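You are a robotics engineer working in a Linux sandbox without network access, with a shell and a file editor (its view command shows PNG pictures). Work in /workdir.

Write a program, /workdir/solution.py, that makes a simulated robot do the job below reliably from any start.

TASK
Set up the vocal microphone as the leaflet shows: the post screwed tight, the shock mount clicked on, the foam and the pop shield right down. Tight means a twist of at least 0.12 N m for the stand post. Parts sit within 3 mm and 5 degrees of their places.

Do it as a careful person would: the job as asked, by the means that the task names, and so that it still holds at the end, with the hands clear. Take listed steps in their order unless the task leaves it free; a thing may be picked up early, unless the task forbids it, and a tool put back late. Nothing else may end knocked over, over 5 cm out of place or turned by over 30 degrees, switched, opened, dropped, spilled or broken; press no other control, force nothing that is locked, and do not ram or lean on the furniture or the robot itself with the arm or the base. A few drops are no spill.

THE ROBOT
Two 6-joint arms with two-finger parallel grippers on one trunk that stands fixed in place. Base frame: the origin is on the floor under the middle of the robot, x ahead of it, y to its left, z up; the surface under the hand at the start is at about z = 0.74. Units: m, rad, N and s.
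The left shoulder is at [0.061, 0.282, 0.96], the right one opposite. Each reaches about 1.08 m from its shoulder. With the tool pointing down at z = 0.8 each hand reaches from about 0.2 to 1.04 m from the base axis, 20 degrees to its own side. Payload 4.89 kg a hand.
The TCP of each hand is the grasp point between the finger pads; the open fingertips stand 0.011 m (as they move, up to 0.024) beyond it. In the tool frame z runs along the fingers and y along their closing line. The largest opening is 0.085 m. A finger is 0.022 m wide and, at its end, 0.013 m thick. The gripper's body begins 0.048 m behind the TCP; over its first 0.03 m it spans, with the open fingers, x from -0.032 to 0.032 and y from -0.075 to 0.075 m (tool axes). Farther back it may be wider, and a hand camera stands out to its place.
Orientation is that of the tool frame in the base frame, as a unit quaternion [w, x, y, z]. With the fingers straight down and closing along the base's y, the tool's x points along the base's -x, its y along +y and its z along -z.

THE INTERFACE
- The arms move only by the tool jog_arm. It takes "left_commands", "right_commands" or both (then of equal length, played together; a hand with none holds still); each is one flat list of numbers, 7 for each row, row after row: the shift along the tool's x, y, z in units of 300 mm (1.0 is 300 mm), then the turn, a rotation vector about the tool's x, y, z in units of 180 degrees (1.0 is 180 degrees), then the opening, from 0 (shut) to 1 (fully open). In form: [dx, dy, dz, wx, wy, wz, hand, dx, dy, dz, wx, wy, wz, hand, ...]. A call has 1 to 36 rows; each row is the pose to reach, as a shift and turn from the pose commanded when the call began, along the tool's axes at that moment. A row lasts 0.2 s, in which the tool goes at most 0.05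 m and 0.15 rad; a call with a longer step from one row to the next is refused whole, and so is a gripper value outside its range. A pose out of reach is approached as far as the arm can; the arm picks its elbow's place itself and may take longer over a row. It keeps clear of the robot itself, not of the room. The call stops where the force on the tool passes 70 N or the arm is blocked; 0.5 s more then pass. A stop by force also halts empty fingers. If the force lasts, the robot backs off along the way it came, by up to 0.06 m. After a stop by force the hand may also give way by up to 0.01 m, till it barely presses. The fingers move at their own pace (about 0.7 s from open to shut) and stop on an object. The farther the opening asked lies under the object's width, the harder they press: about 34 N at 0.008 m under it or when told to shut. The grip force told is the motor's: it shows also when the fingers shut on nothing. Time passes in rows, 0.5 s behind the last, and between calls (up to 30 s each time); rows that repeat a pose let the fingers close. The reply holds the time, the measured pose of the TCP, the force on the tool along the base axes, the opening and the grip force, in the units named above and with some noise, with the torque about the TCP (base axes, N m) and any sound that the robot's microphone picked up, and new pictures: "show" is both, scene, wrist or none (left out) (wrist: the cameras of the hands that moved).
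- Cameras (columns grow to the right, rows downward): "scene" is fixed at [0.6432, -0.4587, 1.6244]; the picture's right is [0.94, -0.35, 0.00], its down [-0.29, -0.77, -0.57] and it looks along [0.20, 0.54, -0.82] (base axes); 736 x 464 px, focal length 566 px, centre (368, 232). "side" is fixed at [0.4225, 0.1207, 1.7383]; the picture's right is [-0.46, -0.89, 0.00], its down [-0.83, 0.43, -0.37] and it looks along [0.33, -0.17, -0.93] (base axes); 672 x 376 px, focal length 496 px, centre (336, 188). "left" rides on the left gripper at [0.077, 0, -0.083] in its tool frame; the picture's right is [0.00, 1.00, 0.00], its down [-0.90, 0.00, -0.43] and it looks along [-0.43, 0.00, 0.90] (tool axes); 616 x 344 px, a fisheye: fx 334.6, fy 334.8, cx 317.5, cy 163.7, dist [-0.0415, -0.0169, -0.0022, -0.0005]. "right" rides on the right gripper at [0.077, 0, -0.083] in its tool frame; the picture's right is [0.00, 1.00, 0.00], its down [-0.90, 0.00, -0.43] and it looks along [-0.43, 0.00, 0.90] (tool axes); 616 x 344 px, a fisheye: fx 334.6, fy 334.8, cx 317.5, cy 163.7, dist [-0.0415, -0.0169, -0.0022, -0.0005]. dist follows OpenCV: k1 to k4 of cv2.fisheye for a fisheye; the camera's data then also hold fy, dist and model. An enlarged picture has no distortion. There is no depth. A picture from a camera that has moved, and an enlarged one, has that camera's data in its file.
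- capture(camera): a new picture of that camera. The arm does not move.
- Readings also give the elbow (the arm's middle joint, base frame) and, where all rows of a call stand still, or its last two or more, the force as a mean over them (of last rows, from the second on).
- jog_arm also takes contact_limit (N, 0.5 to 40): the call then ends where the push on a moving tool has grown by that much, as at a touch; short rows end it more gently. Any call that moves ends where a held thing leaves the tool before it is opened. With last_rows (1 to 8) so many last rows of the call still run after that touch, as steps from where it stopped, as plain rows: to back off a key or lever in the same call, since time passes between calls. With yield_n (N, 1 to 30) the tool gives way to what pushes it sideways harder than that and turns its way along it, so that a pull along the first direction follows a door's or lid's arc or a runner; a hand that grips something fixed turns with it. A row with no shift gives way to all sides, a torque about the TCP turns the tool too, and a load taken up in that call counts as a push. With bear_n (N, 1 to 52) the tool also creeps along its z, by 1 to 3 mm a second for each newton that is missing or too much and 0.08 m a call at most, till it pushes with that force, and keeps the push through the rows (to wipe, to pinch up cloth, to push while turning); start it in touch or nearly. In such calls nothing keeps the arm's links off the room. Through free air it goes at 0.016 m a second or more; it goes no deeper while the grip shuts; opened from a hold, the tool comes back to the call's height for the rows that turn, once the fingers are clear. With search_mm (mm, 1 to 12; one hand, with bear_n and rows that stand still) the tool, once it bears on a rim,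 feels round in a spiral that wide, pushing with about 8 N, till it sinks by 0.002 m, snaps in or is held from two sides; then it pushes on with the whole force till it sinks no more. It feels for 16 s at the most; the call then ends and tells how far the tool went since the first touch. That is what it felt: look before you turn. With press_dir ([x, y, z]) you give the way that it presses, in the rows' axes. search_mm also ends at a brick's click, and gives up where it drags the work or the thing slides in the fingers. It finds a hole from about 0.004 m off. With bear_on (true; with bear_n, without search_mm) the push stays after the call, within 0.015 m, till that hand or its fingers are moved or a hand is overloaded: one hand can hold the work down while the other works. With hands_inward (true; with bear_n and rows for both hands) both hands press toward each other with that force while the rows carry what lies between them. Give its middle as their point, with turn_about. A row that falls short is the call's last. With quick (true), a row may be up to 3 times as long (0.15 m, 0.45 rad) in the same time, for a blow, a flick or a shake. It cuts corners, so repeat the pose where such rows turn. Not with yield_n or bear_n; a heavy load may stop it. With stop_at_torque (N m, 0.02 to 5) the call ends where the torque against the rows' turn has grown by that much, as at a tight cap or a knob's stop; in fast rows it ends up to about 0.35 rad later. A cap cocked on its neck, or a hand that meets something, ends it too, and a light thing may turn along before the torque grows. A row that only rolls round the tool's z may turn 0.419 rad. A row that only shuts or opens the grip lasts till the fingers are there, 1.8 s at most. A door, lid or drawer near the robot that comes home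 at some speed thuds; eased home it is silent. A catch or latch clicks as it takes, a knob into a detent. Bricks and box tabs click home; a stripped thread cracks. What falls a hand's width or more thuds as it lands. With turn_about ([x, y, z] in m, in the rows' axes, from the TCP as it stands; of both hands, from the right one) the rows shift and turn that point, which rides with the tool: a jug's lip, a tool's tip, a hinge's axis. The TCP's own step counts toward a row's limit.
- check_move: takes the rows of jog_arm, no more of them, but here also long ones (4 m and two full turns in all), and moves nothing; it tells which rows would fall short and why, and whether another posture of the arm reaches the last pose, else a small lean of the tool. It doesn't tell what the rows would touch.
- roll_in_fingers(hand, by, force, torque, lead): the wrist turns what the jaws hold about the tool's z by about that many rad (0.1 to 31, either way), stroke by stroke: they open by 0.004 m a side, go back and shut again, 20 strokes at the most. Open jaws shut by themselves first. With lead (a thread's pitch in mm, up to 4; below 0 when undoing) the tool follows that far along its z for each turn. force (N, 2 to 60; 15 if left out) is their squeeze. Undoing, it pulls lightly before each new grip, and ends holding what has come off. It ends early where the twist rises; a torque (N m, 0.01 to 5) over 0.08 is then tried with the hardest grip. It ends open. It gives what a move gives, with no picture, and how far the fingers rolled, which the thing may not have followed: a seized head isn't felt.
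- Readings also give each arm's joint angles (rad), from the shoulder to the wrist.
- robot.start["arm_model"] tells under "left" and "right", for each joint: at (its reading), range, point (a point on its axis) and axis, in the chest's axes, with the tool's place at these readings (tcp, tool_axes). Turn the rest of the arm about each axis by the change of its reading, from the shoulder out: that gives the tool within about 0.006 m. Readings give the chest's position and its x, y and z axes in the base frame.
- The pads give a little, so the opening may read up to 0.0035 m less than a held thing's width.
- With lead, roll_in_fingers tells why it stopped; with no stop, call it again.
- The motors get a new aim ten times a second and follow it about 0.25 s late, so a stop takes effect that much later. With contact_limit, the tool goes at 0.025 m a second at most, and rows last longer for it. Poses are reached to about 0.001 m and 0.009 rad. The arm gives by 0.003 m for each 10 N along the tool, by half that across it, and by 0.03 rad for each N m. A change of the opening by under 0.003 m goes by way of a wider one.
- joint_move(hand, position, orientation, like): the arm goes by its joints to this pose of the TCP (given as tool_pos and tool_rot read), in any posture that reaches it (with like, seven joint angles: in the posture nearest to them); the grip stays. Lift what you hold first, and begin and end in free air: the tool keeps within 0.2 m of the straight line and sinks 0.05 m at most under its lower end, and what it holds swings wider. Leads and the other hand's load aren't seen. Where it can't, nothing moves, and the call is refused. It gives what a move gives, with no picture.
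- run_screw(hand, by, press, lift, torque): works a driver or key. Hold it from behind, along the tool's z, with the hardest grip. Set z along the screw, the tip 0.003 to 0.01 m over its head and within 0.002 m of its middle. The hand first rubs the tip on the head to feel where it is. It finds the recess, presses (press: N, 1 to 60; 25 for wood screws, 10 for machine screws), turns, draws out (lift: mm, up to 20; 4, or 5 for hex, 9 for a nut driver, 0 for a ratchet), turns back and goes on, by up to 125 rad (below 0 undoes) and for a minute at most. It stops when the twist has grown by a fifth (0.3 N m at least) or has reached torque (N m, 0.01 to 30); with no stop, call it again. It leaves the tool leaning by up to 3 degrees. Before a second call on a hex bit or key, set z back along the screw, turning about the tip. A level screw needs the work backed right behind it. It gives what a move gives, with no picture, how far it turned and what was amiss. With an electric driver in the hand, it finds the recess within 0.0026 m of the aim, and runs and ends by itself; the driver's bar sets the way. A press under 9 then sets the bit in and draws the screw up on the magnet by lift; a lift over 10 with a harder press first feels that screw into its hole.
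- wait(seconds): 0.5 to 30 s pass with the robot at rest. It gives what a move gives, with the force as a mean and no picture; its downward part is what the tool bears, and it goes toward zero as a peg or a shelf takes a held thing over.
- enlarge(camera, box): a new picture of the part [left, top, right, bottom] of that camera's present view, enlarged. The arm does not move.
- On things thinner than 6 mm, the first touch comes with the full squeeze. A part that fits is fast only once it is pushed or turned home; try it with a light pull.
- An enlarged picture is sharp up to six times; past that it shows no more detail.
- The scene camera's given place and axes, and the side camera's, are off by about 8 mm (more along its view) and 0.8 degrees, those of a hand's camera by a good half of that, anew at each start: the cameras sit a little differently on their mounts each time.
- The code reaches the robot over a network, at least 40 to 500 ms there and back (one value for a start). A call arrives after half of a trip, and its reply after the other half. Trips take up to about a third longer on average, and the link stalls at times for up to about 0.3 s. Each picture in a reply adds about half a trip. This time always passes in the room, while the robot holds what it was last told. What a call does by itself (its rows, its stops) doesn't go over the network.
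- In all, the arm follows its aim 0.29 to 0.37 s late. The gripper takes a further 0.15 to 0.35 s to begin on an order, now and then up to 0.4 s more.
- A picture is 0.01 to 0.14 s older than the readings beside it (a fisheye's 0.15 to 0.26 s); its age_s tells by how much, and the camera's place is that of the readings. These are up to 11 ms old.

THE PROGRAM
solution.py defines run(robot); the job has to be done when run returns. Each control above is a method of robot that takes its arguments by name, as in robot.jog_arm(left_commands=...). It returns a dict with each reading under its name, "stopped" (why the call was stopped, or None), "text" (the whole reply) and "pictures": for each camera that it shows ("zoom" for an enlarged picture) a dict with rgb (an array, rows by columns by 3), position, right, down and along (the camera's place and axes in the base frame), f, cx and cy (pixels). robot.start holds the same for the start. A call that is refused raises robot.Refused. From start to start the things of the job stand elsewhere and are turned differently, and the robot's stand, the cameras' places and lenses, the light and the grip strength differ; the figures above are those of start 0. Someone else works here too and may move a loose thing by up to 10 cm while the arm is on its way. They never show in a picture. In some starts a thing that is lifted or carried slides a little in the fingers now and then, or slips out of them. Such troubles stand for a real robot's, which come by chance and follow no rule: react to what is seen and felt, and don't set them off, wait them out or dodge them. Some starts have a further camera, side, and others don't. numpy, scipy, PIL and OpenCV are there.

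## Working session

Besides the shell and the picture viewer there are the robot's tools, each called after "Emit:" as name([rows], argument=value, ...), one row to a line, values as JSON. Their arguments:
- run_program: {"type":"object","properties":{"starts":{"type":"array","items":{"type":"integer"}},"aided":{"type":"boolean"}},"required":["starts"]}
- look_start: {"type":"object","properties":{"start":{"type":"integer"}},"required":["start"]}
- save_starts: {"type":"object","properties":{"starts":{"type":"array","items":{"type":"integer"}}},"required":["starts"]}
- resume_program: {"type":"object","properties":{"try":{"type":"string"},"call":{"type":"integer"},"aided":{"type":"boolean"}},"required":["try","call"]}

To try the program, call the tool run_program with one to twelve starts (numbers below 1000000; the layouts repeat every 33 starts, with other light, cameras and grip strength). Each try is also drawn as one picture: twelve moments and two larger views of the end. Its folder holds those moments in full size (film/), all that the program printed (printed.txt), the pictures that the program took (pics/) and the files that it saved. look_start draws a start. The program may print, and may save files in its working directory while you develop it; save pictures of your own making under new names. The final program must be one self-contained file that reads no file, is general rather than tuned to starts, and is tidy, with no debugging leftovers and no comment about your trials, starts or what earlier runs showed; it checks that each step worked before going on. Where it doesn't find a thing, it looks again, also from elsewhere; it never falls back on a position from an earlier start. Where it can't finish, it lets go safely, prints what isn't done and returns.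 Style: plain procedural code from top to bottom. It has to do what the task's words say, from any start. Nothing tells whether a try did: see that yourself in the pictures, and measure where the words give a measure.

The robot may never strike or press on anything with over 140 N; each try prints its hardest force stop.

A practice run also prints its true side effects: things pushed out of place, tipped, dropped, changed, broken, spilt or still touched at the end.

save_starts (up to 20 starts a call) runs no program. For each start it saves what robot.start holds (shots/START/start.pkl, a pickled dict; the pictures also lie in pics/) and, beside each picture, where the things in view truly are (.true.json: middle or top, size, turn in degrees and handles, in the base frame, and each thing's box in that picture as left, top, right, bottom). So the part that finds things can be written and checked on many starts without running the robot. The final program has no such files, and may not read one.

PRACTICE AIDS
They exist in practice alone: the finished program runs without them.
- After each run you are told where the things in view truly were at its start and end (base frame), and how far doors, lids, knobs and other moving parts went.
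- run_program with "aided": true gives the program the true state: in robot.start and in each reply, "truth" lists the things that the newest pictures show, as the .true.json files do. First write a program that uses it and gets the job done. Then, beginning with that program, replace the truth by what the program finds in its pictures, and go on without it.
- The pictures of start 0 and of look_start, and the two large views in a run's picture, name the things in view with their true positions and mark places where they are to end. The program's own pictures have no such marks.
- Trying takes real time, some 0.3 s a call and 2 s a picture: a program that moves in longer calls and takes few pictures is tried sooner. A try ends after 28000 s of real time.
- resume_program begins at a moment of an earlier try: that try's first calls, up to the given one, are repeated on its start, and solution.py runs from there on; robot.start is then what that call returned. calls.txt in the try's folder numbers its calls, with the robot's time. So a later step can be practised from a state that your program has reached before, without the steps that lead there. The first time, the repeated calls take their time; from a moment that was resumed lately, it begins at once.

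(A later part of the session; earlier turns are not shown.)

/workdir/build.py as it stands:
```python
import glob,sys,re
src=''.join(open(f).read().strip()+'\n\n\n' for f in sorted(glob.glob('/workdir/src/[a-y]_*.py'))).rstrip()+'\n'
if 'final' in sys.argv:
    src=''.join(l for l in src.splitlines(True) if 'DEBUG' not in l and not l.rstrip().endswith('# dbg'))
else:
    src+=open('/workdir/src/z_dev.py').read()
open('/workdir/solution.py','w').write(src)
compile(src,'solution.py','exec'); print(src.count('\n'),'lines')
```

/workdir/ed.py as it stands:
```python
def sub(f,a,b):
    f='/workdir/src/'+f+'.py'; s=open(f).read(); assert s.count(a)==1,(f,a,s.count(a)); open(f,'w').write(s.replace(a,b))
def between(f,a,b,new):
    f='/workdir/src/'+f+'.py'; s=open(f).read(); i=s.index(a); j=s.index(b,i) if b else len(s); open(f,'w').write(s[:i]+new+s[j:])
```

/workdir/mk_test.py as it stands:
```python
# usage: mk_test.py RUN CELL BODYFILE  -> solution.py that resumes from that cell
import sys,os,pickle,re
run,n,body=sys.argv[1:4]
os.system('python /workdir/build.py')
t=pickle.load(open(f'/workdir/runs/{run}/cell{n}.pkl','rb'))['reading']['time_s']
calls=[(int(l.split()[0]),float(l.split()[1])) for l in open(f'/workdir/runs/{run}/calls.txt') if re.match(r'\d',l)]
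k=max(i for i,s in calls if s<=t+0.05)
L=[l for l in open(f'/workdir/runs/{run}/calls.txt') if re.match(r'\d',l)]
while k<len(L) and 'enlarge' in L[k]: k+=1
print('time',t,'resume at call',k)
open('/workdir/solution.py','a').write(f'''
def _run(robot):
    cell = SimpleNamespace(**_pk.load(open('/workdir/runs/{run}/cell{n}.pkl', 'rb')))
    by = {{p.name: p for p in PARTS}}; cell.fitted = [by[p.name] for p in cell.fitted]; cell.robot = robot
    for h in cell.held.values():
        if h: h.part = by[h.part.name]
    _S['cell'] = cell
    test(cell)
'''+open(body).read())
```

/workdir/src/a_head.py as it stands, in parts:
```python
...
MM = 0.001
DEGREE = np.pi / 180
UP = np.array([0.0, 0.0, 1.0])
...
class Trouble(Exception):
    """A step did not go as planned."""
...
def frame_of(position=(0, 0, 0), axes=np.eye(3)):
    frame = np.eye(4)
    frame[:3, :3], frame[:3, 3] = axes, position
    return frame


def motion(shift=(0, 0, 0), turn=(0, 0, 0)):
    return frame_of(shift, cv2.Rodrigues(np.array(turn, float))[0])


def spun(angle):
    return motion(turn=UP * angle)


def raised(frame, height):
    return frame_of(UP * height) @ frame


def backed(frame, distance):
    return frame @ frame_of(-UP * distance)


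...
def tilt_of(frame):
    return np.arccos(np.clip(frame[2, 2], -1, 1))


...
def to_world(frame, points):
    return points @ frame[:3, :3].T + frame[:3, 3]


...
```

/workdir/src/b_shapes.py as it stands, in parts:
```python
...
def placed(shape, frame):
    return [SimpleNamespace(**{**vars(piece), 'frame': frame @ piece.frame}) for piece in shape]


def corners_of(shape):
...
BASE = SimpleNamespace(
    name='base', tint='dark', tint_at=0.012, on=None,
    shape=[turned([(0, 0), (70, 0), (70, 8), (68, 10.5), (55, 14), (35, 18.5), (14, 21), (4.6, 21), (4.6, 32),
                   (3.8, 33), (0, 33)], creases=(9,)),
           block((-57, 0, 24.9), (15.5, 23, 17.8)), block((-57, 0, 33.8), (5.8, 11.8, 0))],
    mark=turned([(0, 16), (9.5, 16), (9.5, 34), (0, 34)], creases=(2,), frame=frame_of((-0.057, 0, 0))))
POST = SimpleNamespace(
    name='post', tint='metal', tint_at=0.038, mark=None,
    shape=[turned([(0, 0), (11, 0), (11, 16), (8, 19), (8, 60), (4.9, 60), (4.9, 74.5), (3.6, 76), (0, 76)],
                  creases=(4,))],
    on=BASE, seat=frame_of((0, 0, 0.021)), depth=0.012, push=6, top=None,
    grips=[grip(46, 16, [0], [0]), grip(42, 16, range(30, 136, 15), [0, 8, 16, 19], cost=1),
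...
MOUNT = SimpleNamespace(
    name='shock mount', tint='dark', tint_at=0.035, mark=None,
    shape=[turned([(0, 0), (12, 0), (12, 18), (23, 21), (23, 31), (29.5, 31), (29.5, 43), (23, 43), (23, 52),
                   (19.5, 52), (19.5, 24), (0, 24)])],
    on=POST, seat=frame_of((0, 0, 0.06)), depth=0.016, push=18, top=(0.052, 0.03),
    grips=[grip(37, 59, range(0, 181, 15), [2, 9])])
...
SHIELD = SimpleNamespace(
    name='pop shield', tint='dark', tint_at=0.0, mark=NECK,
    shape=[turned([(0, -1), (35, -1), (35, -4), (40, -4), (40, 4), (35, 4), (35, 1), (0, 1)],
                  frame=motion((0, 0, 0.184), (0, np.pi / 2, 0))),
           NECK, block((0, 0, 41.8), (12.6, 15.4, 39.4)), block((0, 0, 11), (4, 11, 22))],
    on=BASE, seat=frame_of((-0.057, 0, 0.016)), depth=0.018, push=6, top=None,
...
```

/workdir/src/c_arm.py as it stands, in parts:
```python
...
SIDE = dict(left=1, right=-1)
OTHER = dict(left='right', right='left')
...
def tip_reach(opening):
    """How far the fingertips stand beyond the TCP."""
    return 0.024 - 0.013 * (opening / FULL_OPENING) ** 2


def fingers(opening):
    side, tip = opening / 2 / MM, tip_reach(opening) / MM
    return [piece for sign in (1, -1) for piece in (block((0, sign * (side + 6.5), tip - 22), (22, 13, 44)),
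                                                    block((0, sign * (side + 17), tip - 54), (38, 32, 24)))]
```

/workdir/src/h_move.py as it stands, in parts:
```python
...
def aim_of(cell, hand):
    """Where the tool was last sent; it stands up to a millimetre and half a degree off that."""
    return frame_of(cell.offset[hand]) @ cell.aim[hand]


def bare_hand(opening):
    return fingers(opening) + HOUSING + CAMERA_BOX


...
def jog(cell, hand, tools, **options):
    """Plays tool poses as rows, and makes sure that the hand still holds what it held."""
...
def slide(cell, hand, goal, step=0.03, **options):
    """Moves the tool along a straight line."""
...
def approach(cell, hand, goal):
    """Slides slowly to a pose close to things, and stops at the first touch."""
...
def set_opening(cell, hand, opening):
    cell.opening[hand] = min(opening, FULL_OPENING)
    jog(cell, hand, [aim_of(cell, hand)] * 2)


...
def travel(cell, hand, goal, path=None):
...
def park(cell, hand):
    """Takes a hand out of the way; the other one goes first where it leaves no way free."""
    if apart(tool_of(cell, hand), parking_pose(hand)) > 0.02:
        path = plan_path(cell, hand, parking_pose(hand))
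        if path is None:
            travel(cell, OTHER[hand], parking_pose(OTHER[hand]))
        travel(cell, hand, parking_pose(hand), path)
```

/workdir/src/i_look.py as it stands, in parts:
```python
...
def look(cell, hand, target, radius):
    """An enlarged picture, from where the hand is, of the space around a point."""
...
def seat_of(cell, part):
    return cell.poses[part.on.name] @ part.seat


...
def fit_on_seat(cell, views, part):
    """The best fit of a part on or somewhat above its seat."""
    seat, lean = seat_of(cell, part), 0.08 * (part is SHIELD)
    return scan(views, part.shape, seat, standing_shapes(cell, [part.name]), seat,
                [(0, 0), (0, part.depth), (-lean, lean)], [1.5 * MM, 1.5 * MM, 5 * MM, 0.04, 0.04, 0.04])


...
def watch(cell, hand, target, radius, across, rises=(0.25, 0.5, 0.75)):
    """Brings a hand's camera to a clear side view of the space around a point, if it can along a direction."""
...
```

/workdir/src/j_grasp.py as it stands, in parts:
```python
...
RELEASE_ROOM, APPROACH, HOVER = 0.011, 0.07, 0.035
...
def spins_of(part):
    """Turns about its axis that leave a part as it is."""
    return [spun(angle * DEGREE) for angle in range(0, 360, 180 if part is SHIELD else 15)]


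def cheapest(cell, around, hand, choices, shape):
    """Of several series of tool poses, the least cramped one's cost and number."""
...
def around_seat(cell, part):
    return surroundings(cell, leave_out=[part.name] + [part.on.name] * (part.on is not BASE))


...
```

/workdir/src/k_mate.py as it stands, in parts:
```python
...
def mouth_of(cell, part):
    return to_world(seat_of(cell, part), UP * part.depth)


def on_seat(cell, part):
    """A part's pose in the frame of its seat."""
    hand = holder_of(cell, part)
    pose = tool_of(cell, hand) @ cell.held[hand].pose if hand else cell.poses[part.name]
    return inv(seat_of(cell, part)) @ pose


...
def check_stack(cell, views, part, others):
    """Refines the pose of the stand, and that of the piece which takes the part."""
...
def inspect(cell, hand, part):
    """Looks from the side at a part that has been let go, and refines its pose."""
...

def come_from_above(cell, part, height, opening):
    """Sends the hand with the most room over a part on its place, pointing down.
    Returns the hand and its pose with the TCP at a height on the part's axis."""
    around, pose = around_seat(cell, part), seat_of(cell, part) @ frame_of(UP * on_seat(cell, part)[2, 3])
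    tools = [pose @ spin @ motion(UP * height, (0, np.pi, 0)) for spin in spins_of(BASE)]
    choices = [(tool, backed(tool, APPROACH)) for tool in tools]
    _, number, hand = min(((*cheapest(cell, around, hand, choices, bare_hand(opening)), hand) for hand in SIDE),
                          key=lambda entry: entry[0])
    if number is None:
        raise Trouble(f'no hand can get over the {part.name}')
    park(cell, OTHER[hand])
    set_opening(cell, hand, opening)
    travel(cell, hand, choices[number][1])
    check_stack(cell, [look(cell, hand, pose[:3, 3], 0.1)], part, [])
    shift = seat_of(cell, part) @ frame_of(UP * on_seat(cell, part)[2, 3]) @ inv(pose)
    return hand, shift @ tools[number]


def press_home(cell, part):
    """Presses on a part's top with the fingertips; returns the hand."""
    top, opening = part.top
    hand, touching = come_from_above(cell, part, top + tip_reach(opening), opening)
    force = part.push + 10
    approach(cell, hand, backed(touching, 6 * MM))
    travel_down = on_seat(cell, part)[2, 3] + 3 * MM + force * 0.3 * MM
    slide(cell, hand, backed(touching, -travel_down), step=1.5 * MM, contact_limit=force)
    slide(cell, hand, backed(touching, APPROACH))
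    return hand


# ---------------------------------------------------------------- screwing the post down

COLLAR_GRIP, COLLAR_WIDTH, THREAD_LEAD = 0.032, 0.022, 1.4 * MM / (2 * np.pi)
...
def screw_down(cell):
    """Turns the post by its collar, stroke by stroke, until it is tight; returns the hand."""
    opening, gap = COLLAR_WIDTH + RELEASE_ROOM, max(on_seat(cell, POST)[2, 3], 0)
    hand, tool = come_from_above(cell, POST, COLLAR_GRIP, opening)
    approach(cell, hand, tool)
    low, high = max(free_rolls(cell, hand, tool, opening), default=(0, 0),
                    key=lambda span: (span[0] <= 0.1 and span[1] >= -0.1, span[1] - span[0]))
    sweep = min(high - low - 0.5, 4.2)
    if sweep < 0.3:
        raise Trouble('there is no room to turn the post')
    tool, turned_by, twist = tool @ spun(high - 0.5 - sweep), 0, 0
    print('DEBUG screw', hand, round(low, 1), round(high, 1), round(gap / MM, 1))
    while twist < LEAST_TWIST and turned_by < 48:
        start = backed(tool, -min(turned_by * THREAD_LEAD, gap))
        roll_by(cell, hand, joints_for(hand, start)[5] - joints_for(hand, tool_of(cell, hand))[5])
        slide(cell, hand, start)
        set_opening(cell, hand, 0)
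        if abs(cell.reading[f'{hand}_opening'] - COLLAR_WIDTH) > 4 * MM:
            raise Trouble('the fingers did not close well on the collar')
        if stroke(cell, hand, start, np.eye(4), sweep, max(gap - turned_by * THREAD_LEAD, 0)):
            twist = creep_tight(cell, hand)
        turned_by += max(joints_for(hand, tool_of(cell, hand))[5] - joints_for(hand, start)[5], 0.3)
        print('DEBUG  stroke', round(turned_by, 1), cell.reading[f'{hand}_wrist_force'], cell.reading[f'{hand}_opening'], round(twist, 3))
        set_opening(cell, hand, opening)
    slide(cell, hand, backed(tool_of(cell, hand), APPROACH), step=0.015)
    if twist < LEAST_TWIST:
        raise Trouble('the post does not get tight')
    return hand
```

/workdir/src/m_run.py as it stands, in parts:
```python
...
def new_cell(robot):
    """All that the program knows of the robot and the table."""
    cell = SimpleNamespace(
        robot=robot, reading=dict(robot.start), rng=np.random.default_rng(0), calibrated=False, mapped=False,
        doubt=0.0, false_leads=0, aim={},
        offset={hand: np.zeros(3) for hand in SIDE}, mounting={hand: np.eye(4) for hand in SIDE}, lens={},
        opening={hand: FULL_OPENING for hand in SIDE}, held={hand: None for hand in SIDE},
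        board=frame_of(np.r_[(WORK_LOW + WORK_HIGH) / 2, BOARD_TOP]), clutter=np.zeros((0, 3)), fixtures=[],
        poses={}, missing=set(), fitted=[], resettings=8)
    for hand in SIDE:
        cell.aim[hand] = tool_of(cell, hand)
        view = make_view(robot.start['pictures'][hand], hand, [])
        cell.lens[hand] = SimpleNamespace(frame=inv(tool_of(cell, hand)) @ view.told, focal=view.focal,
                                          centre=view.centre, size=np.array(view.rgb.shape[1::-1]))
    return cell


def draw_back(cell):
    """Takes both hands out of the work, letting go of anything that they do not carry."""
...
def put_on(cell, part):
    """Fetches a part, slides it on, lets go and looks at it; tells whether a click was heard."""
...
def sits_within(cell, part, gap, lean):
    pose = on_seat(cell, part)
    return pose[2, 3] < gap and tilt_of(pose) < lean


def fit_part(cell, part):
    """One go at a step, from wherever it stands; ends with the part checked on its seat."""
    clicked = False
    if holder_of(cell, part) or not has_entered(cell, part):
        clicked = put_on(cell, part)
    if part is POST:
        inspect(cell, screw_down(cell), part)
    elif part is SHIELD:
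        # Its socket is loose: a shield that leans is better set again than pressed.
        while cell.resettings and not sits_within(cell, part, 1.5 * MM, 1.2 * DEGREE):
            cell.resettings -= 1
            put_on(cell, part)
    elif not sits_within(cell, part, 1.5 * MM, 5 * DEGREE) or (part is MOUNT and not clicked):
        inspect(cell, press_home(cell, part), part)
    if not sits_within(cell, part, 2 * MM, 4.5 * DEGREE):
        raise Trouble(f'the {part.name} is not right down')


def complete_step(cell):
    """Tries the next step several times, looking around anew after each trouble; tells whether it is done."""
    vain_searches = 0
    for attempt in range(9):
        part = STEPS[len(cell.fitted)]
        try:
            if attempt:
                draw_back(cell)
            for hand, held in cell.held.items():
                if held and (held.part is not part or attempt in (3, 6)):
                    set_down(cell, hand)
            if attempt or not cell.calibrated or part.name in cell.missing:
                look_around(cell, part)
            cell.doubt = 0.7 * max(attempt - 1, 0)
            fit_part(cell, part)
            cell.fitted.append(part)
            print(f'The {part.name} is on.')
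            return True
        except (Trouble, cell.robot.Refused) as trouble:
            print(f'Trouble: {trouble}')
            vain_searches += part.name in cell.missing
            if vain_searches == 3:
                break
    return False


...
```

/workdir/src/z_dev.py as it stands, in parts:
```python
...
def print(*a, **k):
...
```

Emit:
resume_program(try="047_start1020", call=220)

```text
start 1020: the program ran to its end; ended at 758 s after 110 calls; force stops 0; side effects: none; picture: runs/054_start1020/film.png
truly, at the start (base frame, m): round stand base middle [0.647, 0.173, 0.769], turned 173.0 degrees; vocal microphone middle [0.908, -0.03, 0.814], turned -80.0 degrees; foam windscreen middle [0.765, -0.121, 0.774], turned 85.0 degrees; pop shield middle [0.804, 0.274, 0.864], turned -88.0 degrees; stand post middle [0.673, 0.0, 0.79], turned 102.0 degrees; shock mount middle [0.768, -0.002, 0.778], turned 23.0 degrees; synthesiser tuning knob middle [0.725, -0.237, 0.803], turned to -0.0 degrees (shut -135.0, open 135.0); synthesiser speed knob middle [0.725, -0.309, 0.803], turned to -0.0 degrees (shut -135.0, open 135.0); desk synthesiser middle [0.673, -0.345, 0.769], turned -90.0 degrees; synthesiser brightness knob middle [0.725, -0.381, 0.803], turned to -0.0 degrees (shut -135.0, open 135.0); synthesiser loudness knob middle [0.725, -0.453, 0.803], turned to -0.0 degrees (shut -135.0, open 135.0); microphone work board middle [0.749, 0.125, 0.757], turned -88.0 degrees; purple patch plug middle [0.826, -0.223, 0.746], turned -90.0 degrees; blue patch plug middle [0.826, -0.187, 0.746], turned -90.0 degrees; purple patch plug middle [0.826, -0.257, 0.746], turned -90.0 degrees; blue patch plug middle [0.826, -0.153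, 0.746], turned -90.0 degrees
truly, at the end (base frame, m): round stand base middle [0.646, 0.174, 0.769], turned 172.0 degrees; vocal microphone middle [0.646, 0.173, 0.92], turned -57.0 degrees; foam windscreen middle [0.646, 0.173, 0.962], turned -147.0 degrees; pop shield middle [0.702, 0.166, 0.88], turned 172.0 degrees; stand post middle [0.646, 0.174, 0.811], turned 86.0 degrees; shock mount middle [0.646, 0.174, 0.859], turned 106.0 degrees; microphone work board middle [0.748, 0.125, 0.757], turned -88.0 degrees; synthesiser tuning knob middle [0.725, -0.237, 0.803], turned to -0.0 degrees (shut -135.0, open 135.0); blue patch plug middle [0.826, -0.153, 0.746], turned -90.0 degrees; blue patch plug middle [0.826, -0.187, 0.746], turned -90.0 degrees; synthesiser speed knob middle [0.725, -0.309, 0.803], turned to -0.0 degrees (shut -135.0, open 135.0); purple patch plug middle [0.826, -0.223, 0.746], turned -90.0 degrees; purple patch plug middle [0.826, -0.257, 0.746], turned -90.0 degrees; desk synthesiser middle [0.673, -0.345, 0.769], turned -90.0 degrees; yellow patch plug middle [0.826, -0.293, 0.746], turned -90.0 degrees; blue patch lead middle [0.954, -0.17, 0.743]
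truly, parts that move: synthesiser tuning knob turns from -135 (shut) to 135 (open) degrees: -0 at the start, -0 to -0 on the way, -0 at the end; synthesiser speed knob turns from -135 (shut) to 135 (open) degrees: -0 at the start, -0 to -0 on the way, -0 at the end; synthesiser brightness knob turns from -135 (shut) to 135 (open) degrees: -0 at the start, -0 to -0 on the way, -0 at the end; synthesiser loudness knob turns from -135 (shut) to 135 (open) degrees: -0 at the start, -0 to -0 on the way, -0 at the end
lean 0.01 side -0.21 spin -0.0 foot [-0.5  0.1 -0.4] mid -0.5
left [-0. -1.  0.] lean 0.52 side -0.36 spin -1.0 foot [ 0.4 -0.1 -0.1] mid 1.5
  to [-3] 2 tool -2.87 z -1.1 [-0.03, 0.02, 2.07] None lean -3.17 side -0.45 spin -0.7 foot [ 0.9 -0.2 -0.3] mid -5.3
=> lean -3.21 side -0.22 spin -0.6 foot [ 0.8 -0.2 -0. ] mid -5.5
  to [0.4] 2 tool 0.10 z -0.7 [0.16, 0.14, 2.03] None lean 0.24 side -0.48 spin -0.3 foot [ 0.6 -0.1 -0.3] mid 1.1
=> lean -3.29 side -0.46 spin -0.5 foot [ 0.8 -0.2 -0.2] mid -5.6
  to [3] 2 tool 2.92 z -0.7 [0.14, -0.12, 1.86] None lean 3.21 side -0.27 spin -0.2 foot [-0.2 -0.  -0.2] mid 6.0
=> lean 2.87 side -0.18 spin -0.3 foot [-0.1 -0.  -0. ] mid 5.5
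  to [-0.4] 2 tool -0.35 z -0.7 [0.14, 0.16, 1.95] None lean -0.46 side -0.43 spin -0.5 foot [ 0.1 -0.1 -0.3] mid -0.8
=> lean -0.17 side -0.19 spin -0.5 foot [ 0.1 -0.  -0.2] mid -0.3
  to [-3] 3 tool -3.15 z -0.6 [0.03, 0.22, 2.99] None lean -3.29 side -0.54 spin -0.4 foot [ 0.8 -0.2 -0.2] mid -5.6
=> lean -3.26 side -0.31 spin -0.5 foot [ 0.8 -0.2 -0.1] mid -5.6
  to [0.4] 3 tool 0.14 z -1.0 [0.14, 0.05, 3.22] None lean 0.11 side -0.44 spin -0.2 foot [ 0.6 -0.1 -0.4] mid 0.8
=> lean 1.28 side -0.21 spin -0.3 foot [ 0.2 -0.1 -0.1] mid 2.7
  to [1.7] 3 tool 1.70 z -1.0 [0.47, 0.23, 3.24] None lean 1.51 side -0.28 spin -0.3 foot [ 0.2 -0.1 -0.3] mid 3.1
=> lean 1.69 side -0.19 spin -0.3 foot [ 0.1 -0.1 -0.1] mid 3.4
  to [3, -0.4] 3 tool -0.34 z -0.5 [-0.25, 0.23, 3.2] None lean -0.43 side -0.41 spin -0.5 foot [ 0.  -0.1 -0.4] mid -0.8
=> lean 2.86 side -0.22 spin -0.2 foot [-0.2 -0.1  0.3] mid 5.4
  to [-1.7] 3 tool -1.64 z -1.0 [-0.13, -0.06, 2.8] None lean -1.78 side -0.27 spin -0.6 foot [ 0.4 -0.1 -0.3] mid -3.0
=> lean -1.84 side -0.13 spin -0.5 foot [ 0.4 -0.1 -0. ] mid -3.2
  to [0] 3 tool -0.23 z -0.8 [0.12, -0.01, 3.39] None lean -0.19 side -0.37 spin -0.6 foot [ 0.4 -0.1 -0.2] mid 0.0
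=> lean -3.26 side -0.33 spin -0.5 foot [ 0.9 -0.2 -0.1] mid -5.5
  to [3] 3 tool 3.09 z -1.1 [0.17, 0.13, 3.19] None lean 3.14 side -0.16 spin -0.7 foot [-0.2 -0.  -0.2] mid 5.9
=> lean 2.87 side -0.14 spin -0.2 foot [-0.2 -0.  -0. ] mid 5.4
  to [-0.8] 3 tool -0.81 z -0.9 [0.13, 0.12, 2.84] None lean -0.59 side -0.36 spin -0.5 foot [ 0.1 -0.1 -0.4] mid -1.1
=> lean -0.17 side -0.14 spin -0.5 foot [ 0.1 -0.1 -0.1] mid -0.2
real 238 s
```

```bash
cd /workdir && cat > trial2.py <<'E'

def lean_now(cell, hand):
    views = [look(cell, OTHER[hand], mouth_of(cell, SHIELD) + UP * 0.1, 0.13)]
    cell.poses[SHIELD.name] = fit_on_seat(cell, views, SHIELD)[0]
    return on_seat(cell, SHIELD)[0, 2] / DEGREE + 0.2

def drag(cell, hand, touching, leans, press, lift):
    seat = seat_of(cell, SHIELD); top = to_world(on_seat(cell, SHIELD), UP * 0.224)
    at = lambda x: frame_of(seat[:3, 0] * x + seat[:3, 1] * top[1]) @ touching
    approach(cell, hand, backed(at(top[0]), 4 * MM))
    slide(cell, hand, backed(at(top[0]), -3 * MM), step=0.7 * MM, contact_limit=2)
    start = aim_of(cell, hand); x0 = top[0]; xs = [x0] * 5
    for lean in leans:
        x1 = lean * DEGREE * 0.224; xs += list(np.linspace(x0, x1, int(abs(x1 - x0) / 0.002) + 2)[1:]) + [x1] * 3; x0 = x1
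    jog(cell, hand, [frame_of(seat[:3, 0] * (x - top[0])) @ start for x in xs[-36:]], bear_n=press)
    before = lean_now(cell, hand)
    slide(cell, hand, backed(aim_of(cell, hand), 3 * MM if lift < 1 else 0.01), step=lift * MM)
    slide(cell, hand, backed(aim_of(cell, hand), 0.02))
    return '%.1f>%.1f' % (before, lean_now(cell, hand))

def test(cell):
    cell.fitted.pop()
    draw_back(cell)
    hand, touching = come_from_above(cell, SHIELD, 0.224 + tip_reach(0), 0)
    watch(cell, OTHER[hand], mouth_of(cell, SHIELD) + UP * 0.1, 0.13, seat_of(cell, SHIELD)[:3, 1])
    lean_now(cell, hand)
    for press, lift, over in product((1.5, 3), (0.1, 10), (0.4, 0.9)):
        _b.print(press, lift, over, [drag(cell, hand, touching, [3 * s, -over * s - 0.2], press, lift) for s in (1, -1) * 3])
E
python mk_test.py 047_start1020 5 trial2.py
```

```text
1818 lines
time 526.3 resume at call 220
```

Emit:
resume_program(try="047_start1020", call=220)

```text
start 1020: the program ran to its end; ended at 1462 s after 363 calls; force stops 0; side effects: none; picture: runs/055_start1020/film.png
truly, at the start (base frame, m): round stand base middle [0.647, 0.173, 0.769], turned 173.0 degrees; vocal microphone middle [0.908, -0.03, 0.814], turned -80.0 degrees; foam windscreen middle [0.765, -0.121, 0.774], turned 85.0 degrees; pop shield middle [0.804, 0.274, 0.864], turned -88.0 degrees; stand post middle [0.673, 0.0, 0.79], turned 102.0 degrees; shock mount middle [0.768, -0.002, 0.778], turned 23.0 degrees; synthesiser tuning knob middle [0.725, -0.237, 0.803], turned to -0.0 degrees (shut -135.0, open 135.0); synthesiser speed knob middle [0.725, -0.309, 0.803], turned to -0.0 degrees (shut -135.0, open 135.0); desk synthesiser middle [0.673, -0.345, 0.769], turned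 -90.0 degrees; synthesiser brightness knob middle [0.725, -0.381, 0.803], turned to -0.0 degrees (shut -135.0, open 135.0); synthesiser loudness knob middle [0.725, -0.453, 0.803], turned to -0.0 degrees (shut -135.0, open 135.0); microphone work board middle [0.749, 0.125, 0.757], turned -88.0 degrees; purple patch plug middle [0.826, -0.223, 0.746], turned -90.0 degrees; blue patch plug middle [0.826, -0.187, 0.746], turned -90.0 degrees; purple patch plug middle [0.826, -0.257, 0.746], turned -90.0 degrees; blue patch plug middle [0.826, -0.153, 0.746], turned -90.0 degrees
truly, at the end (base frame, m): round stand base middle [0.646, 0.174, 0.769], turned 172.0 degrees; vocal microphone middle [0.646, 0.173, 0.92], turned -57.0 degrees; foam windscreen middle [0.646, 0.173, 0.962], turned -147.0 degrees; pop shield middle [0.701, 0.166, 0.88], turned 172.0 degrees; stand post middle [0.646, 0.174, 0.811], turned 86.0 degrees; shock mount middle [0.646, 0.174, 0.859], turned 106.0 degrees; microphone work board middle [0.748, 0.125, 0.757], turned -88.0 degrees; synthesiser tuning knob middle [0.725, -0.237, 0.803], turned to -0.0 degrees (shut -135.0, open 135.0); blue patch plug middle [0.826, -0.153, 0.746], turned -90.0 degrees; blue patch plug middle [0.826, -0.187, 0.746], turned -90.0 degrees; synthesiser speed knob middle [0.725, -0.309, 0.803], turned to -0.0 degrees (shut -135.0, open 135.0); purple patch plug middle [0.826, -0.223, 0.746], turned -90.0 degrees; purple patch plug middle [0.826, -0.257, 0.746], turned -90.0 degrees; desk synthesiser middle [0.673, -0.345, 0.769], turned -90.0 degrees; yellow patch plug middle [0.826, -0.293, 0.746], turned -90.0 degrees; blue patch lead middle [0.954, -0.17, 0.743]
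truly, parts that move: synthesiser tuning knob turns from -135 (shut) to 135 (open) degrees: -0 at the start, -0 to -0 on the way, -0 at the end; synthesiser speed knob turns from -135 (shut) to 135 (open) degrees: -0 at the start, -0 to -0 on the way, -0 at the end; synthesiser brightness knob turns from -135 (shut) to 135 (open) degrees: -0 at the start, -0 to -0 on the way, -0 at the end; synthesiser loudness knob turns from -135 (shut) to 135 (open) degrees: -0 at the start, -0 to -0 on the way, -0 at the end
1.5 0.1 0.4 ['-0.3>-1.7', '0.5>-3.1', '0.4>0.0', '0.2>3.0', '-0.3>3.1', '0.3>-3.1']
1.5 0.1 0.9 ['-0.9>-0.9', '0.8>0.8', '-1.0>-1.3', '0.9>0.9', '-0.9>-0.9', '0.7>0.8']
1.5 10 0.4 ['-0.4>-1.6', '0.4>-3.0', '-0.3>-3.0', '0.2>3.0', '-0.4>-3.1', '0.3>1.4']
1.5 10 0.9 ['-1.2>-1.2', '0.7>3.1', '-1.0>-1.0', '0.8>0.8', '-1.0>-1.0', '0.7>0.8']
3 0.1 0.4 ['-0.5>3.1', '0.1>-3.1', '-0.6>3.1', '0.1>-3.1', '-0.2>3.1', '0.0>-3.0']
3 0.1 0.9 ['-1.1>-1.2', '0.8>1.0', '-1.0>-1.0', '0.9>1.0', '-1.1>-1.1', '0.7>2.0']
3 10 0.4 ['-0.7>-0.9', '-0.0>-3.1', '-0.3>3.1', '0.3>1.5', '-0.6>3.0', '0.1>-3.1']
3 10 0.9 ['-1.2>-1.1', '0.8>0.8', '-1.0>-1.0', '0.8>0.8', '-1.0>-1.0', '0.7>0.8']
real 827 s
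```

```bash
cd /workdir && python - <<'E'
from ed import *
between('k_mate','def come_from_above','def press_home','''def reach_over(cell, part, tools, opening):
    """Sends the hand with the most room to just before one of some tool poses over a part on its place.
    Returns the hand and that pose, corrected by a fresh look at the stand."""
    around, seat = around_seat(cell, part), seat_of(cell, part)
    choices = [(tool, backed(tool, APPROACH)) for tool in tools]
    _, number, hand = min(((*cheapest(cell, around, hand, choices, bare_hand(opening)), hand) for hand in SIDE),
                          key=lambda entry: entry[0])
    if number is None:
        raise Trouble(f'no hand can get over the {part.name}')
    park(cell, OTHER[hand])
    set_opening(cell, hand, opening)
    travel(cell, hand, choices[number][1])
    check_stack(cell, [look(cell, hand, cell.poses[part.name][:3, 3], 0.1)], part, [])
    return hand, seat_of(cell, part) @ inv(seat) @ tools[number]


def pointing_down(cell, part, height):
    """Tool poses with the TCP at a height on the axis of a part on its place."""
    down = motion(UP * (on_seat(cell, part)[2, 3] + height), (0, np.pi, 0))
    return [seat_of(cell, part) @ spin @ down for spin in spins_of(BASE)]


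''')
sub('k_mate','come_from_above(cell, part, top + tip_reach(opening), opening)','reach_over(cell, part, pointing_down(cell, part, top + tip_reach(opening)), opening)')
sub('k_mate','come_from_above(cell, POST, COLLAR_GRIP, opening)','reach_over(cell, POST, pointing_down(cell, POST, COLLAR_GRIP), opening)')
sub('k_mate','''# ---------------------------------------------------------------- screwing the post down
''','''# ---------------------------------------------------------------- standing the pop shield up

SHIELD_HEIGHT, FULL_LEAN, GOOD_LEAN = 0.224, 3 * DEGREE, 1.2 * DEGREE


def straighten(cell, rest_lean):
    """Guides the shield's top with shut fingertips; returns the hand. The socket is loose: tipping the shield
    right over drives its foot to the far wall, against which it can then rest with only a slight lean."""
    lean, axes = on_seat(cell, SHIELD)[0, 2], seat_of(cell, SHIELD)[:3, :3]
    over_top = raised(frame_of(to_world(cell.poses[SHIELD.name], UP * SHIELD_HEIGHT), axes), 5 * MM)
    # A pitched hand touches with the lower edge of its fingertips.
    tools = [over_top @ spun(spin * DEGREE) @ motion(turn=(0, np.pi + pitch * DEGREE, 0))
             @ frame_of((-np.sign(pitch) * 11 * MM, 0, -tip_reach(0)))
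             for spin in (90, -90) for pitch in range(-60, 61, 15)]
    hand, tool = reach_over(cell, SHIELD, tools, 0)
    approach(cell, hand, tool)
    if not slide(cell, hand, raised(tool, -11 * MM), step=0.7 * MM, contact_limit=2)['stopped']:
        raise Trouble('the fingertips do not meet the pop shield')
    start, way = aim_of(cell, hand), np.copysign(SHIELD_HEIGHT, lean) * axes[:, 0]
    print('DEBUG straighten', hand, 'pitch', round(180 - tilt_of(tool) / DEGREE), 'lean', round(lean / DEGREE, 1), 'touch', round((start - tool)[2, 3] / MM, 1))
    leans = np.interp(range(26), [4, 9, 11, 22], [abs(lean), FULL_LEAN, FULL_LEAN, -rest_lean]) - abs(lean)
    jog(cell, hand, [frame_of(way * each) @ start for each in leans], bear_n=2.5,
        press_dir=(-UP @ start[:3, :3]).tolist())
    slide(cell, hand, raised(aim_of(cell, hand), 0.01))
    slide(cell, hand, backed(tool, APPROACH))
    return hand


# ---------------------------------------------------------------- screwing the post down
''')
between('m_run',"    elif part is SHIELD:\n        # Its socket","def complete_step",'''    elif part is SHIELD:
        if not sits_within(cell, part, 2 * MM, 5 * DEGREE):
            put_on(cell, part)
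        for rest_lean in np.array([0.85, 0.85, 1, 0.75, 1]) * DEGREE:
            if tilt_of(on_seat(cell, part)) > GOOD_LEAN:
                inspect(cell, straighten(cell, rest_lean), part)
    elif not sits_within(cell, part, 1.5 * MM, 5 * DEGREE) or (part is MOUNT and not clicked):
        inspect(cell, press_home(cell, part), part)
    if not sits_within(cell, part, 2 * MM, GOOD_LEAN if part is SHIELD else 4.5 * DEGREE):
        raise Trouble(f'the {part.name} is not right down and upright')


''')
sub('m_run',', resettings=8','')
E
cat > trial3.py <<'E'

_reach = reach_over
def test(cell):
    global reach_over
    cell.fitted.pop()
    for pitch in (0, 30, 45, 60):
        def reach_over(cell, part, tools, opening):
            return _reach(cell, part, [t for t in tools if abs(180 - tilt_of(t) / DEGREE - pitch) < 3], opening)
        out = []
        for k in range(4):
            try:
                hand = straighten(cell, 0.85 * DEGREE); inspect(cell, hand, SHIELD); p = on_seat(cell, SHIELD)
                out.append('%s %.1f/%.1f/%.1f' % (hand[0], p[0, 2] / DEGREE, p[1, 2] / DEGREE, np.arctan(p[1, 0] / p[0, 0]) / DEGREE))
            except (Trouble, cell.robot.Refused) as t:
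                out.append(str(t)[:150]); draw_back(cell); break
        _b.print(pitch, out)
    draw_back(cell)
E
python - <<'E'
exec(open('/workdir/lab.py').read())
for p in (-45,0,45):
    t=spun(np.pi/2)@motion(turn=(0,np.pi+p*DEGREE,0))@frame_of((-np.sign(p)*0.011,0,-tip_reach(0)))
    C=corners_of(placed(fingers(0),t)); print(p,C[np.argsort(C[:,2])[:2]])
E
python mk_test.py 047_start1020 5 trial3.py
```

```text
-45 [[-0.013 -0.016 -0.016]
 [-0.    -0.016 -0.016]]
0 [[ 0.     0.011  0.   ]
 [-0.013  0.011  0.   ]]
45 [[ 0.     0.016 -0.016]
 [-0.013  0.016 -0.016]]
1851 lines
time 526.3 resume at call 220
```

```bash
cd /workdir && ls && wc -l src/*.py && cat src/k_mate.py
```

```text
__pycache__
build.py
cal7.npy
cell1.pkl
cell33.pkl
cell35.pkl
devlib.py
ed.py
ends.py
expo.py
faults.py
final_045.py
final_048.py
fit0.py
grid.py
grid1.pkl
grid17.pkl
kin.py
lab.py
lst.py
mc.py
mc_foam.pkl
mc_mic.pkl
mc_mount.pkl
mc_post.pkl
mc_shield.pkl
mclib.py
mk_nudge.py
mk_test.py
mont.py
off.py
pics
pics.py
rect.py
rep.py
runs
shots
solution.py
src
src_bak_031
src_bak_038
src_bak_039
src_bak_042
src_bak_044
src_bak_045
src_bak_048
start0
t.py
t2.py
t3.py
t4.py
t5.py
t6.py
t_leaf.py
t_leaf2.py
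t_park.py
t_park2.py
t_sh.py
test_shield.py
trace.py
trial1.py
trial2.py
trial3.py
v
  101 src/a_head.py
  178 src/b_shapes.py
   75 src/c_arm.py
  179 src/d_see.py
   64 src/e_fit.py
  169 src/f_search.py
   75 src/g_clutter.py
  171 src/h_move.py
  159 src/i_look.py
  265 src/j_grasp.py
  264 src/k_mate.py
  119 src/m_run.py
   23 src/z_dev.py
 1842 total

# ---------------------------------------------------------------- putting a part on

def mouth_of(cell, part):
    return to_world(seat_of(cell, part), UP * part.depth)


def on_seat(cell, part):
    """A part's pose in the frame of its seat."""
    hand = holder_of(cell, part)
    pose = tool_of(cell, hand) @ cell.held[hand].pose if hand else cell.poses[part.name]
    return inv(seat_of(cell, part)) @ pose


def has_entered(cell, part):
    pose = on_seat(cell, part)
    return norm(pose[:2, 3]) < 4 * MM and -4 * MM < pose[2, 3] < part.depth - 3 * MM and tilt_of(pose) < 10 * DEGREE


def check_stack(cell, views, part, others):
    """Refines the pose of the stand, and that of the piece which takes the part."""
    stacked, base = [BASE] + cell.fitted, cell.poses[BASE.name]
    stack = [piece for each in stacked for piece in placed(each.shape, inv(base) @ cell.poses[each.name])]
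    loose = standing_shapes(cell, [each.name for each in stacked])
    pose, share, _ = fit(views, stack, base, others + loose, base, [0.02] * 2 + [1e-5] * 4, 3 * MM)
    print('DEBUG  stack', ((pose - base)[:3, 3] / MM).round(1), round(share, 2), _, end=' ')
    if share < 0.45:
        raise Trouble('the stand is no longer where it was')
    move_stack(cell, pose)
    pose, others = cell.poses[part.on.name], others + standing_shapes(cell, [part.on.name])
    if part is SHIELD:
        # Only the socket shows how the base is turned.
        pivot, others = pose @ motion(turn=(np.pi / 2, 0, 0)), others + placed(BASE.shape[:1], pose)
        pose, share, count = scan(views, BASE.shape[1:], pose, others, pivot,
                                  [(0, 0), (0, 0), (-0.4, 0.4)], [1e-5] * 4 + [0.05, 1e-5])
        print('socket', round(turn_of(inv(base) @ pose)[2] / DEGREE, 1), round(share, 2), count, end=' ')  # dbg
        if share > 0.5 and count > 25:
            move_stack(cell, pose)
    elif part is not POST:
        spread = [0.3 * MM] * 3 + [0.008] * 3
        cell.poses[part.on.name] = fit(views, part.on.shape, pose, others, pose, spread, 1.5 * MM)[0]


def measure_both(cell, hand, part):
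    """Looks with both cameras at the held part and its place, and refines the poses of both."""
    views = [look(cell, side, mouth_of(cell, part) + UP * 0.02, 0.095) for side in SIDE]
    check_stack(cell, views, part, placed(part.shape, tool_of(cell, hand) @ cell.held[hand].pose))
    measure_held(cell, hand, views)
    print('off', (on_seat(cell, part)[:3, 3] / MM).round(1), round(tilt_of(on_seat(cell, part)) / DEGREE, 1))  # dbg


def tool_over_seat(cell, hand, part, height):
    """The tool pose that holds the part in line with its seat, at a height over it.
    A slight lean is left as it is, since the arm turns only in coarse steps."""
    pose, tool, held = on_seat(cell, part), tool_of(cell, hand), cell.held[hand]
    spin = np.arctan2(pose[1, 0] - pose[0, 1], pose[0, 0] + pose[1, 1])
    spin = np.round(spin / np.pi) * np.pi if part is SHIELD else spin
    goal = seat_of(cell, part) @ motion(UP * height, UP * spin)
    if angle_between(goal, tool @ held.pose) > 0.6 * DEGREE:
        return goal @ inv(held.pose)
    return frame_of((tool + goal - tool @ held.pose)[:3, 3], aim_of(cell, hand)[:3, :3])


def line_up(cell, hand, part):
    """Brings the held part just over its place, until the pictures show it in line."""
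    for _ in range(4):
        measure_both(cell, hand, part)
        pose = on_seat(cell, part)
        approach(cell, hand, tool_over_seat(cell, hand, part, part.depth + 5 * MM))
        if norm(pose[:2, 3]) < 2.5 * MM and tilt_of(pose) < 1.5 * DEGREE and pose[2, 3] < part.depth + 10 * MM:
            return


def seating_for(cell, hand):
    """The pose on its seat that suits the held part best; None if it cannot be put on as it is held."""
    held = cell.held[hand]
    return best_seating(cell, around_seat(cell, held.part), hand, held.part, inv(held.pose), held.width)[1]


def insert(cell, hand, part):
    """Carries the held part to its place and slides it on; tells whether a click was heard."""
    held, place = cell.held[hand], seating_for(cell, hand)
    if place is None:
        raise Trouble(f'the {part.name} cannot be put on as it is held')
    park(cell, OTHER[hand])
    travel(cell, hand, raised(place, part.depth + HOVER) @ inv(held.pose))
    watch(cell, OTHER[hand], mouth_of(cell, part) + UP * 0.01, 0.1, tool_of(cell, hand)[:3, 1])
    for attempt in range(4):
        line_up(cell, hand, part)
        goal = tool_over_seat(cell, hand, part, -2 * MM - part.push * 0.3 * MM)
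        if part is SHIELD:
            # It stays upright in its loose socket if the blade slides down the wall toward which it tends to lean.
            side = -np.sign(held.origin[2, 0]) * (goal @ held.pose)[:3, 0]
            goal = frame_of(side * 0.01 * norm(held.pose[:3, 3])) @ goal
        heard = slide(cell, hand, goal, step=2 * MM, contact_limit=part.push)['text']
        print('DEBUG pushed', (on_seat(cell, part)[:3, 3] / MM).round(1), cell.reading[f'{hand}_wrist_force'], heard.count('snap'), cell.reading['stopped'] and cell.reading['stopped'][:20])
        if attempt and not has_entered(cell, part):
            tool = aim_of(cell, hand)
            heard += jog(cell, hand, [tool] * 2, bear_n=max(part.push, 8), search_mm=3,
                         press_dir=(-UP @ tool[:3, :3]).tolist())['text']
        if part is not POST and 'snap' not in heard and has_entered(cell, part) and on_seat(cell, part)[2, 3] > MM:
            goal = raised(aim_of(cell, hand), -on_seat(cell, part)[2, 3] - 4 * MM)
            heard += slide(cell, hand, goal, step=2 * MM, contact_limit=max(part.push, 10))['text']
            print('DEBUG pushed again', (on_seat(cell, part)[:3, 3] / MM).round(1), cell.reading[f'{hand}_wrist_force'])
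        if part is MOUNT and 'snap' not in heard:
            measure_both(cell, hand, part)
        if has_entered(cell, part):
            return 'snap' in heard
        slide(cell, hand, raised(aim_of(cell, hand), 8 * MM))
    raise Trouble(f'the {part.name} does not go on')


def inspect(cell, hand, part):
    """Looks from the side at a part that has been let go, and refines its pose."""
    height, radius = (0.1, 0.13) if part is SHIELD else (0.01, 0.1)
    target = mouth_of(cell, part) + UP * height
    watch(cell, OTHER[hand], target, radius, tool_of(cell, hand)[:3, 1])
    views = [look(cell, side, target, radius) for side in SIDE]
    check_stack(cell, views, part, [])
    pose, share, _ = fit_on_seat(cell, views, part)
    if share < 0.4:
        raise Trouble(f'the {part.name} is not seen on its place')
    cell.poses[part.name] = pose
    print('inspect', part.name, (on_seat(cell, part)[:3, 3] / MM).round(1), round(tilt_of(on_seat(cell, part)) / DEGREE, 1), round(share, 2))  # dbg


def reach_over(cell, part, tools, opening):
    """Sends the hand with the most room to just before one of some tool poses over a part on its place.
    Returns the hand and that pose, corrected by a fresh look at the stand."""
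    around, seat = around_seat(cell, part), seat_of(cell, part)
    choices = [(tool, backed(tool, APPROACH)) for tool in tools]
    _, number, hand = min(((*cheapest(cell, around, hand, choices, bare_hand(opening)), hand) for hand in SIDE),
                          key=lambda entry: entry[0])
    if number is None:
        raise Trouble(f'no hand can get over the {part.name}')
    park(cell, OTHER[hand])
    set_opening(cell, hand, opening)
    travel(cell, hand, choices[number][1])
    check_stack(cell, [look(cell, hand, cell.poses[part.name][:3, 3], 0.1)], part, [])
    return hand, seat_of(cell, part) @ inv(seat) @ tools[number]


def pointing_down(cell, part, height):
    """Tool poses with the TCP at a height on the axis of a part on its place."""
    down = motion(UP * (on_seat(cell, part)[2, 3] + height), (0, np.pi, 0))
    return [seat_of(cell, part) @ spin @ down for spin in spins_of(BASE)]


def press_home(cell, part):
    """Presses on a part's top with the fingertips; returns the hand."""
    top, opening = part.top
    hand, touching = reach_over(cell, part, pointing_down(cell, part, top + tip_reach(opening)), opening)
    force = part.push + 10
    approach(cell, hand, backed(touching, 6 * MM))
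    travel_down = on_seat(cell, part)[2, 3] + 3 * MM + force * 0.3 * MM
    slide(cell, hand, backed(touching, -travel_down), step=1.5 * MM, contact_limit=force)
    slide(cell, hand, backed(touching, APPROACH))
    return hand


# ---------------------------------------------------------------- standing the pop shield up

SHIELD_HEIGHT, FULL_LEAN, GOOD_LEAN = 0.224, 3 * DEGREE, 1.2 * DEGREE


def straighten(cell, rest_lean):
    """Guides the shield's top with shut fingertips; returns the hand. The socket is loose: tipping the shield
    right over drives its foot to the far wall, against which it can then rest with only a slight lean."""
    lean, axes = on_seat(cell, SHIELD)[0, 2], seat_of(cell, SHIELD)[:3, :3]
    over_top = raised(frame_of(to_world(cell.poses[SHIELD.name], UP * SHIELD_HEIGHT), axes), 5 * MM)
    # A pitched hand touches with the lower edge of its fingertips.
    tools = [over_top @ spun(spin * DEGREE) @ motion(turn=(0, np.pi + pitch * DEGREE, 0))
             @ frame_of((-np.sign(pitch) * 11 * MM, 0, -tip_reach(0)))
             for spin in (90, -90) for pitch in range(-60, 61, 15)]
    hand, tool = reach_over(cell, SHIELD, tools, 0)
    approach(cell, hand, tool)
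    if not slide(cell, hand, raised(tool, -11 * MM), step=0.7 * MM, contact_limit=2)['stopped']:
        raise Trouble('the fingertips do not meet the pop shield')
    start, way = aim_of(cell, hand), np.copysign(SHIELD_HEIGHT, lean) * axes[:, 0]
    print('DEBUG straighten', hand, 'pitch', round(180 - tilt_of(tool) / DEGREE), 'lean', round(lean / DEGREE, 1), 'touch', round((start - tool)[2, 3] / MM, 1))
    leans = np.interp(range(26), [4, 9, 11, 22], [abs(lean), FULL_LEAN, FULL_LEAN, -rest_lean]) - abs(lean)
    jog(cell, hand, [frame_of(way * each) @ start for each in leans], bear_n=2.5,
        press_dir=(-UP @ start[:3, :3]).tolist())
    slide(cell, hand, raised(aim_of(cell, hand), 0.01))
    slide(cell, hand, backed(tool, APPROACH))
    return hand


# ---------------------------------------------------------------- screwing the post down

COLLAR_GRIP, COLLAR_WIDTH, THREAD_LEAD = 0.032, 0.022, 1.4 * MM / (2 * np.pi)
LEAST_TWIST, GOOD_TWIST = 0.145, 0.175


def free_rolls(cell, hand, tool, opening):
    """The spans of angles by which the tool can be rolled about its z without meeting anything."""
    around = surroundings(cell, hand, [POST.name, BASE.name])
    angles = np.arange(-2.8, 2.81, 0.1) - joints_for(hand, tool)[5]
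    free = [clearance(cell, around, hand, tool @ spun(angle), bare_hand(opening))[0] > 0.01 for angle in angles]
    return [(angles[span][0], angles[span][-1]) for span in ndimage.find_objects(ndimage.label(free)[0])]


def stroke(cell, hand, start, axis, angle, sink):
    """Turns the post clockwise about an axis given in the tool frame, sinking with its thread;
    tells whether the twist has risen."""
    tools = [start @ axis @ motion(UP * min(turn * THREAD_LEAD, sink), UP * turn) @ inv(axis)
             for turn in np.linspace(0, angle, int(angle / 0.135) + 2)[1:]]
    return bool(follow(cell, hand, tools, rest=0, stop_at_torque=0.1)['stopped'])


def start_thread(cell, hand):
    """Gives the post its first turn before it is let go, where it is held from above."""
    tool, axis = aim_of(cell, hand), cell.held[hand].pose @ motion(turn=(np.pi, 0, 0))
    if tilt_of(axis) < 5 * DEGREE:
        for low, high in free_rolls(cell, hand, tool, COLLAR_WIDTH + RELEASE_ROOM):
            if low <= 0.1 < high:
                stroke(cell, hand, backed(tool, -0.6 * MM), axis, min(high, 4.2), 2 * MM)


def roll_by(cell, hand, angle):
    start = aim_of(cell, hand)
    turns = np.linspace(0, angle, int(abs(angle) / 0.38) + 2)[1:]
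    return follow(cell, hand, [start @ spun(turn) for turn in turns], rest=int(len(turns) > 1))


def creep_tight(cell, hand):
    """Turns on in small steps until the twist is good or has stopped growing; returns the highest twist."""
    twists = []
    for _ in range(24):
        twists.append(roll_by(cell, hand, 0.02)[f'{hand}_ft_torque'][2])
        if len(twists) >= 6 and not 0.05 < np.mean(twists[-6:]) < GOOD_TWIST:
            break
    print('DEBUG twists', twists)
    return np.convolve(twists, np.ones(6) / 6, 'valid').max()


def screw_down(cell):
    """Turns the post by its collar, stroke by stroke, until it is tight; returns the hand."""
    opening, gap = COLLAR_WIDTH + RELEASE_ROOM, max(on_seat(cell, POST)[2, 3], 0)
    hand, tool = reach_over(cell, POST, pointing_down(cell, POST, COLLAR_GRIP), opening)
    approach(cell, hand, tool)
    low, high = max(free_rolls(cell, hand, tool, opening), default=(0, 0),
                    key=lambda span: (span[0] <= 0.1 and span[1] >= -0.1, span[1] - span[0]))
    sweep = min(high - low - 0.5, 4.2)
    if sweep < 0.3:
        raise Trouble('there is no room to turn the post')
    tool, turned_by, twist = tool @ spun(high - 0.5 - sweep), 0, 0
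    print('DEBUG screw', hand, round(low, 1), round(high, 1), round(gap / MM, 1))
    while twist < LEAST_TWIST and turned_by < 48:
        start = backed(tool, -min(turned_by * THREAD_LEAD, gap))
        roll_by(cell, hand, joints_for(hand, start)[5] - joints_for(hand, tool_of(cell, hand))[5])
        slide(cell, hand, start)
        set_opening(cell, hand, 0)
        if abs(cell.reading[f'{hand}_opening'] - COLLAR_WIDTH) > 4 * MM:
            raise Trouble('the fingers did not close well on the collar')
        if stroke(cell, hand, start, np.eye(4), sweep, max(gap - turned_by * THREAD_LEAD, 0)):
            twist = creep_tight(cell, hand)
        turned_by += max(joints_for(hand, tool_of(cell, hand))[5] - joints_for(hand, start)[5], 0.3)
        print('DEBUG  stroke', round(turned_by, 1), cell.reading[f'{hand}_wrist_force'], cell.reading[f'{hand}_opening'], round(twist, 3))
        set_opening(cell, hand, opening)
    slide(cell, hand, backed(tool_of(cell, hand), APPROACH), step=0.015)
    if twist < LEAST_TWIST:
        raise Trouble('the post does not get tight')
    return hand
```

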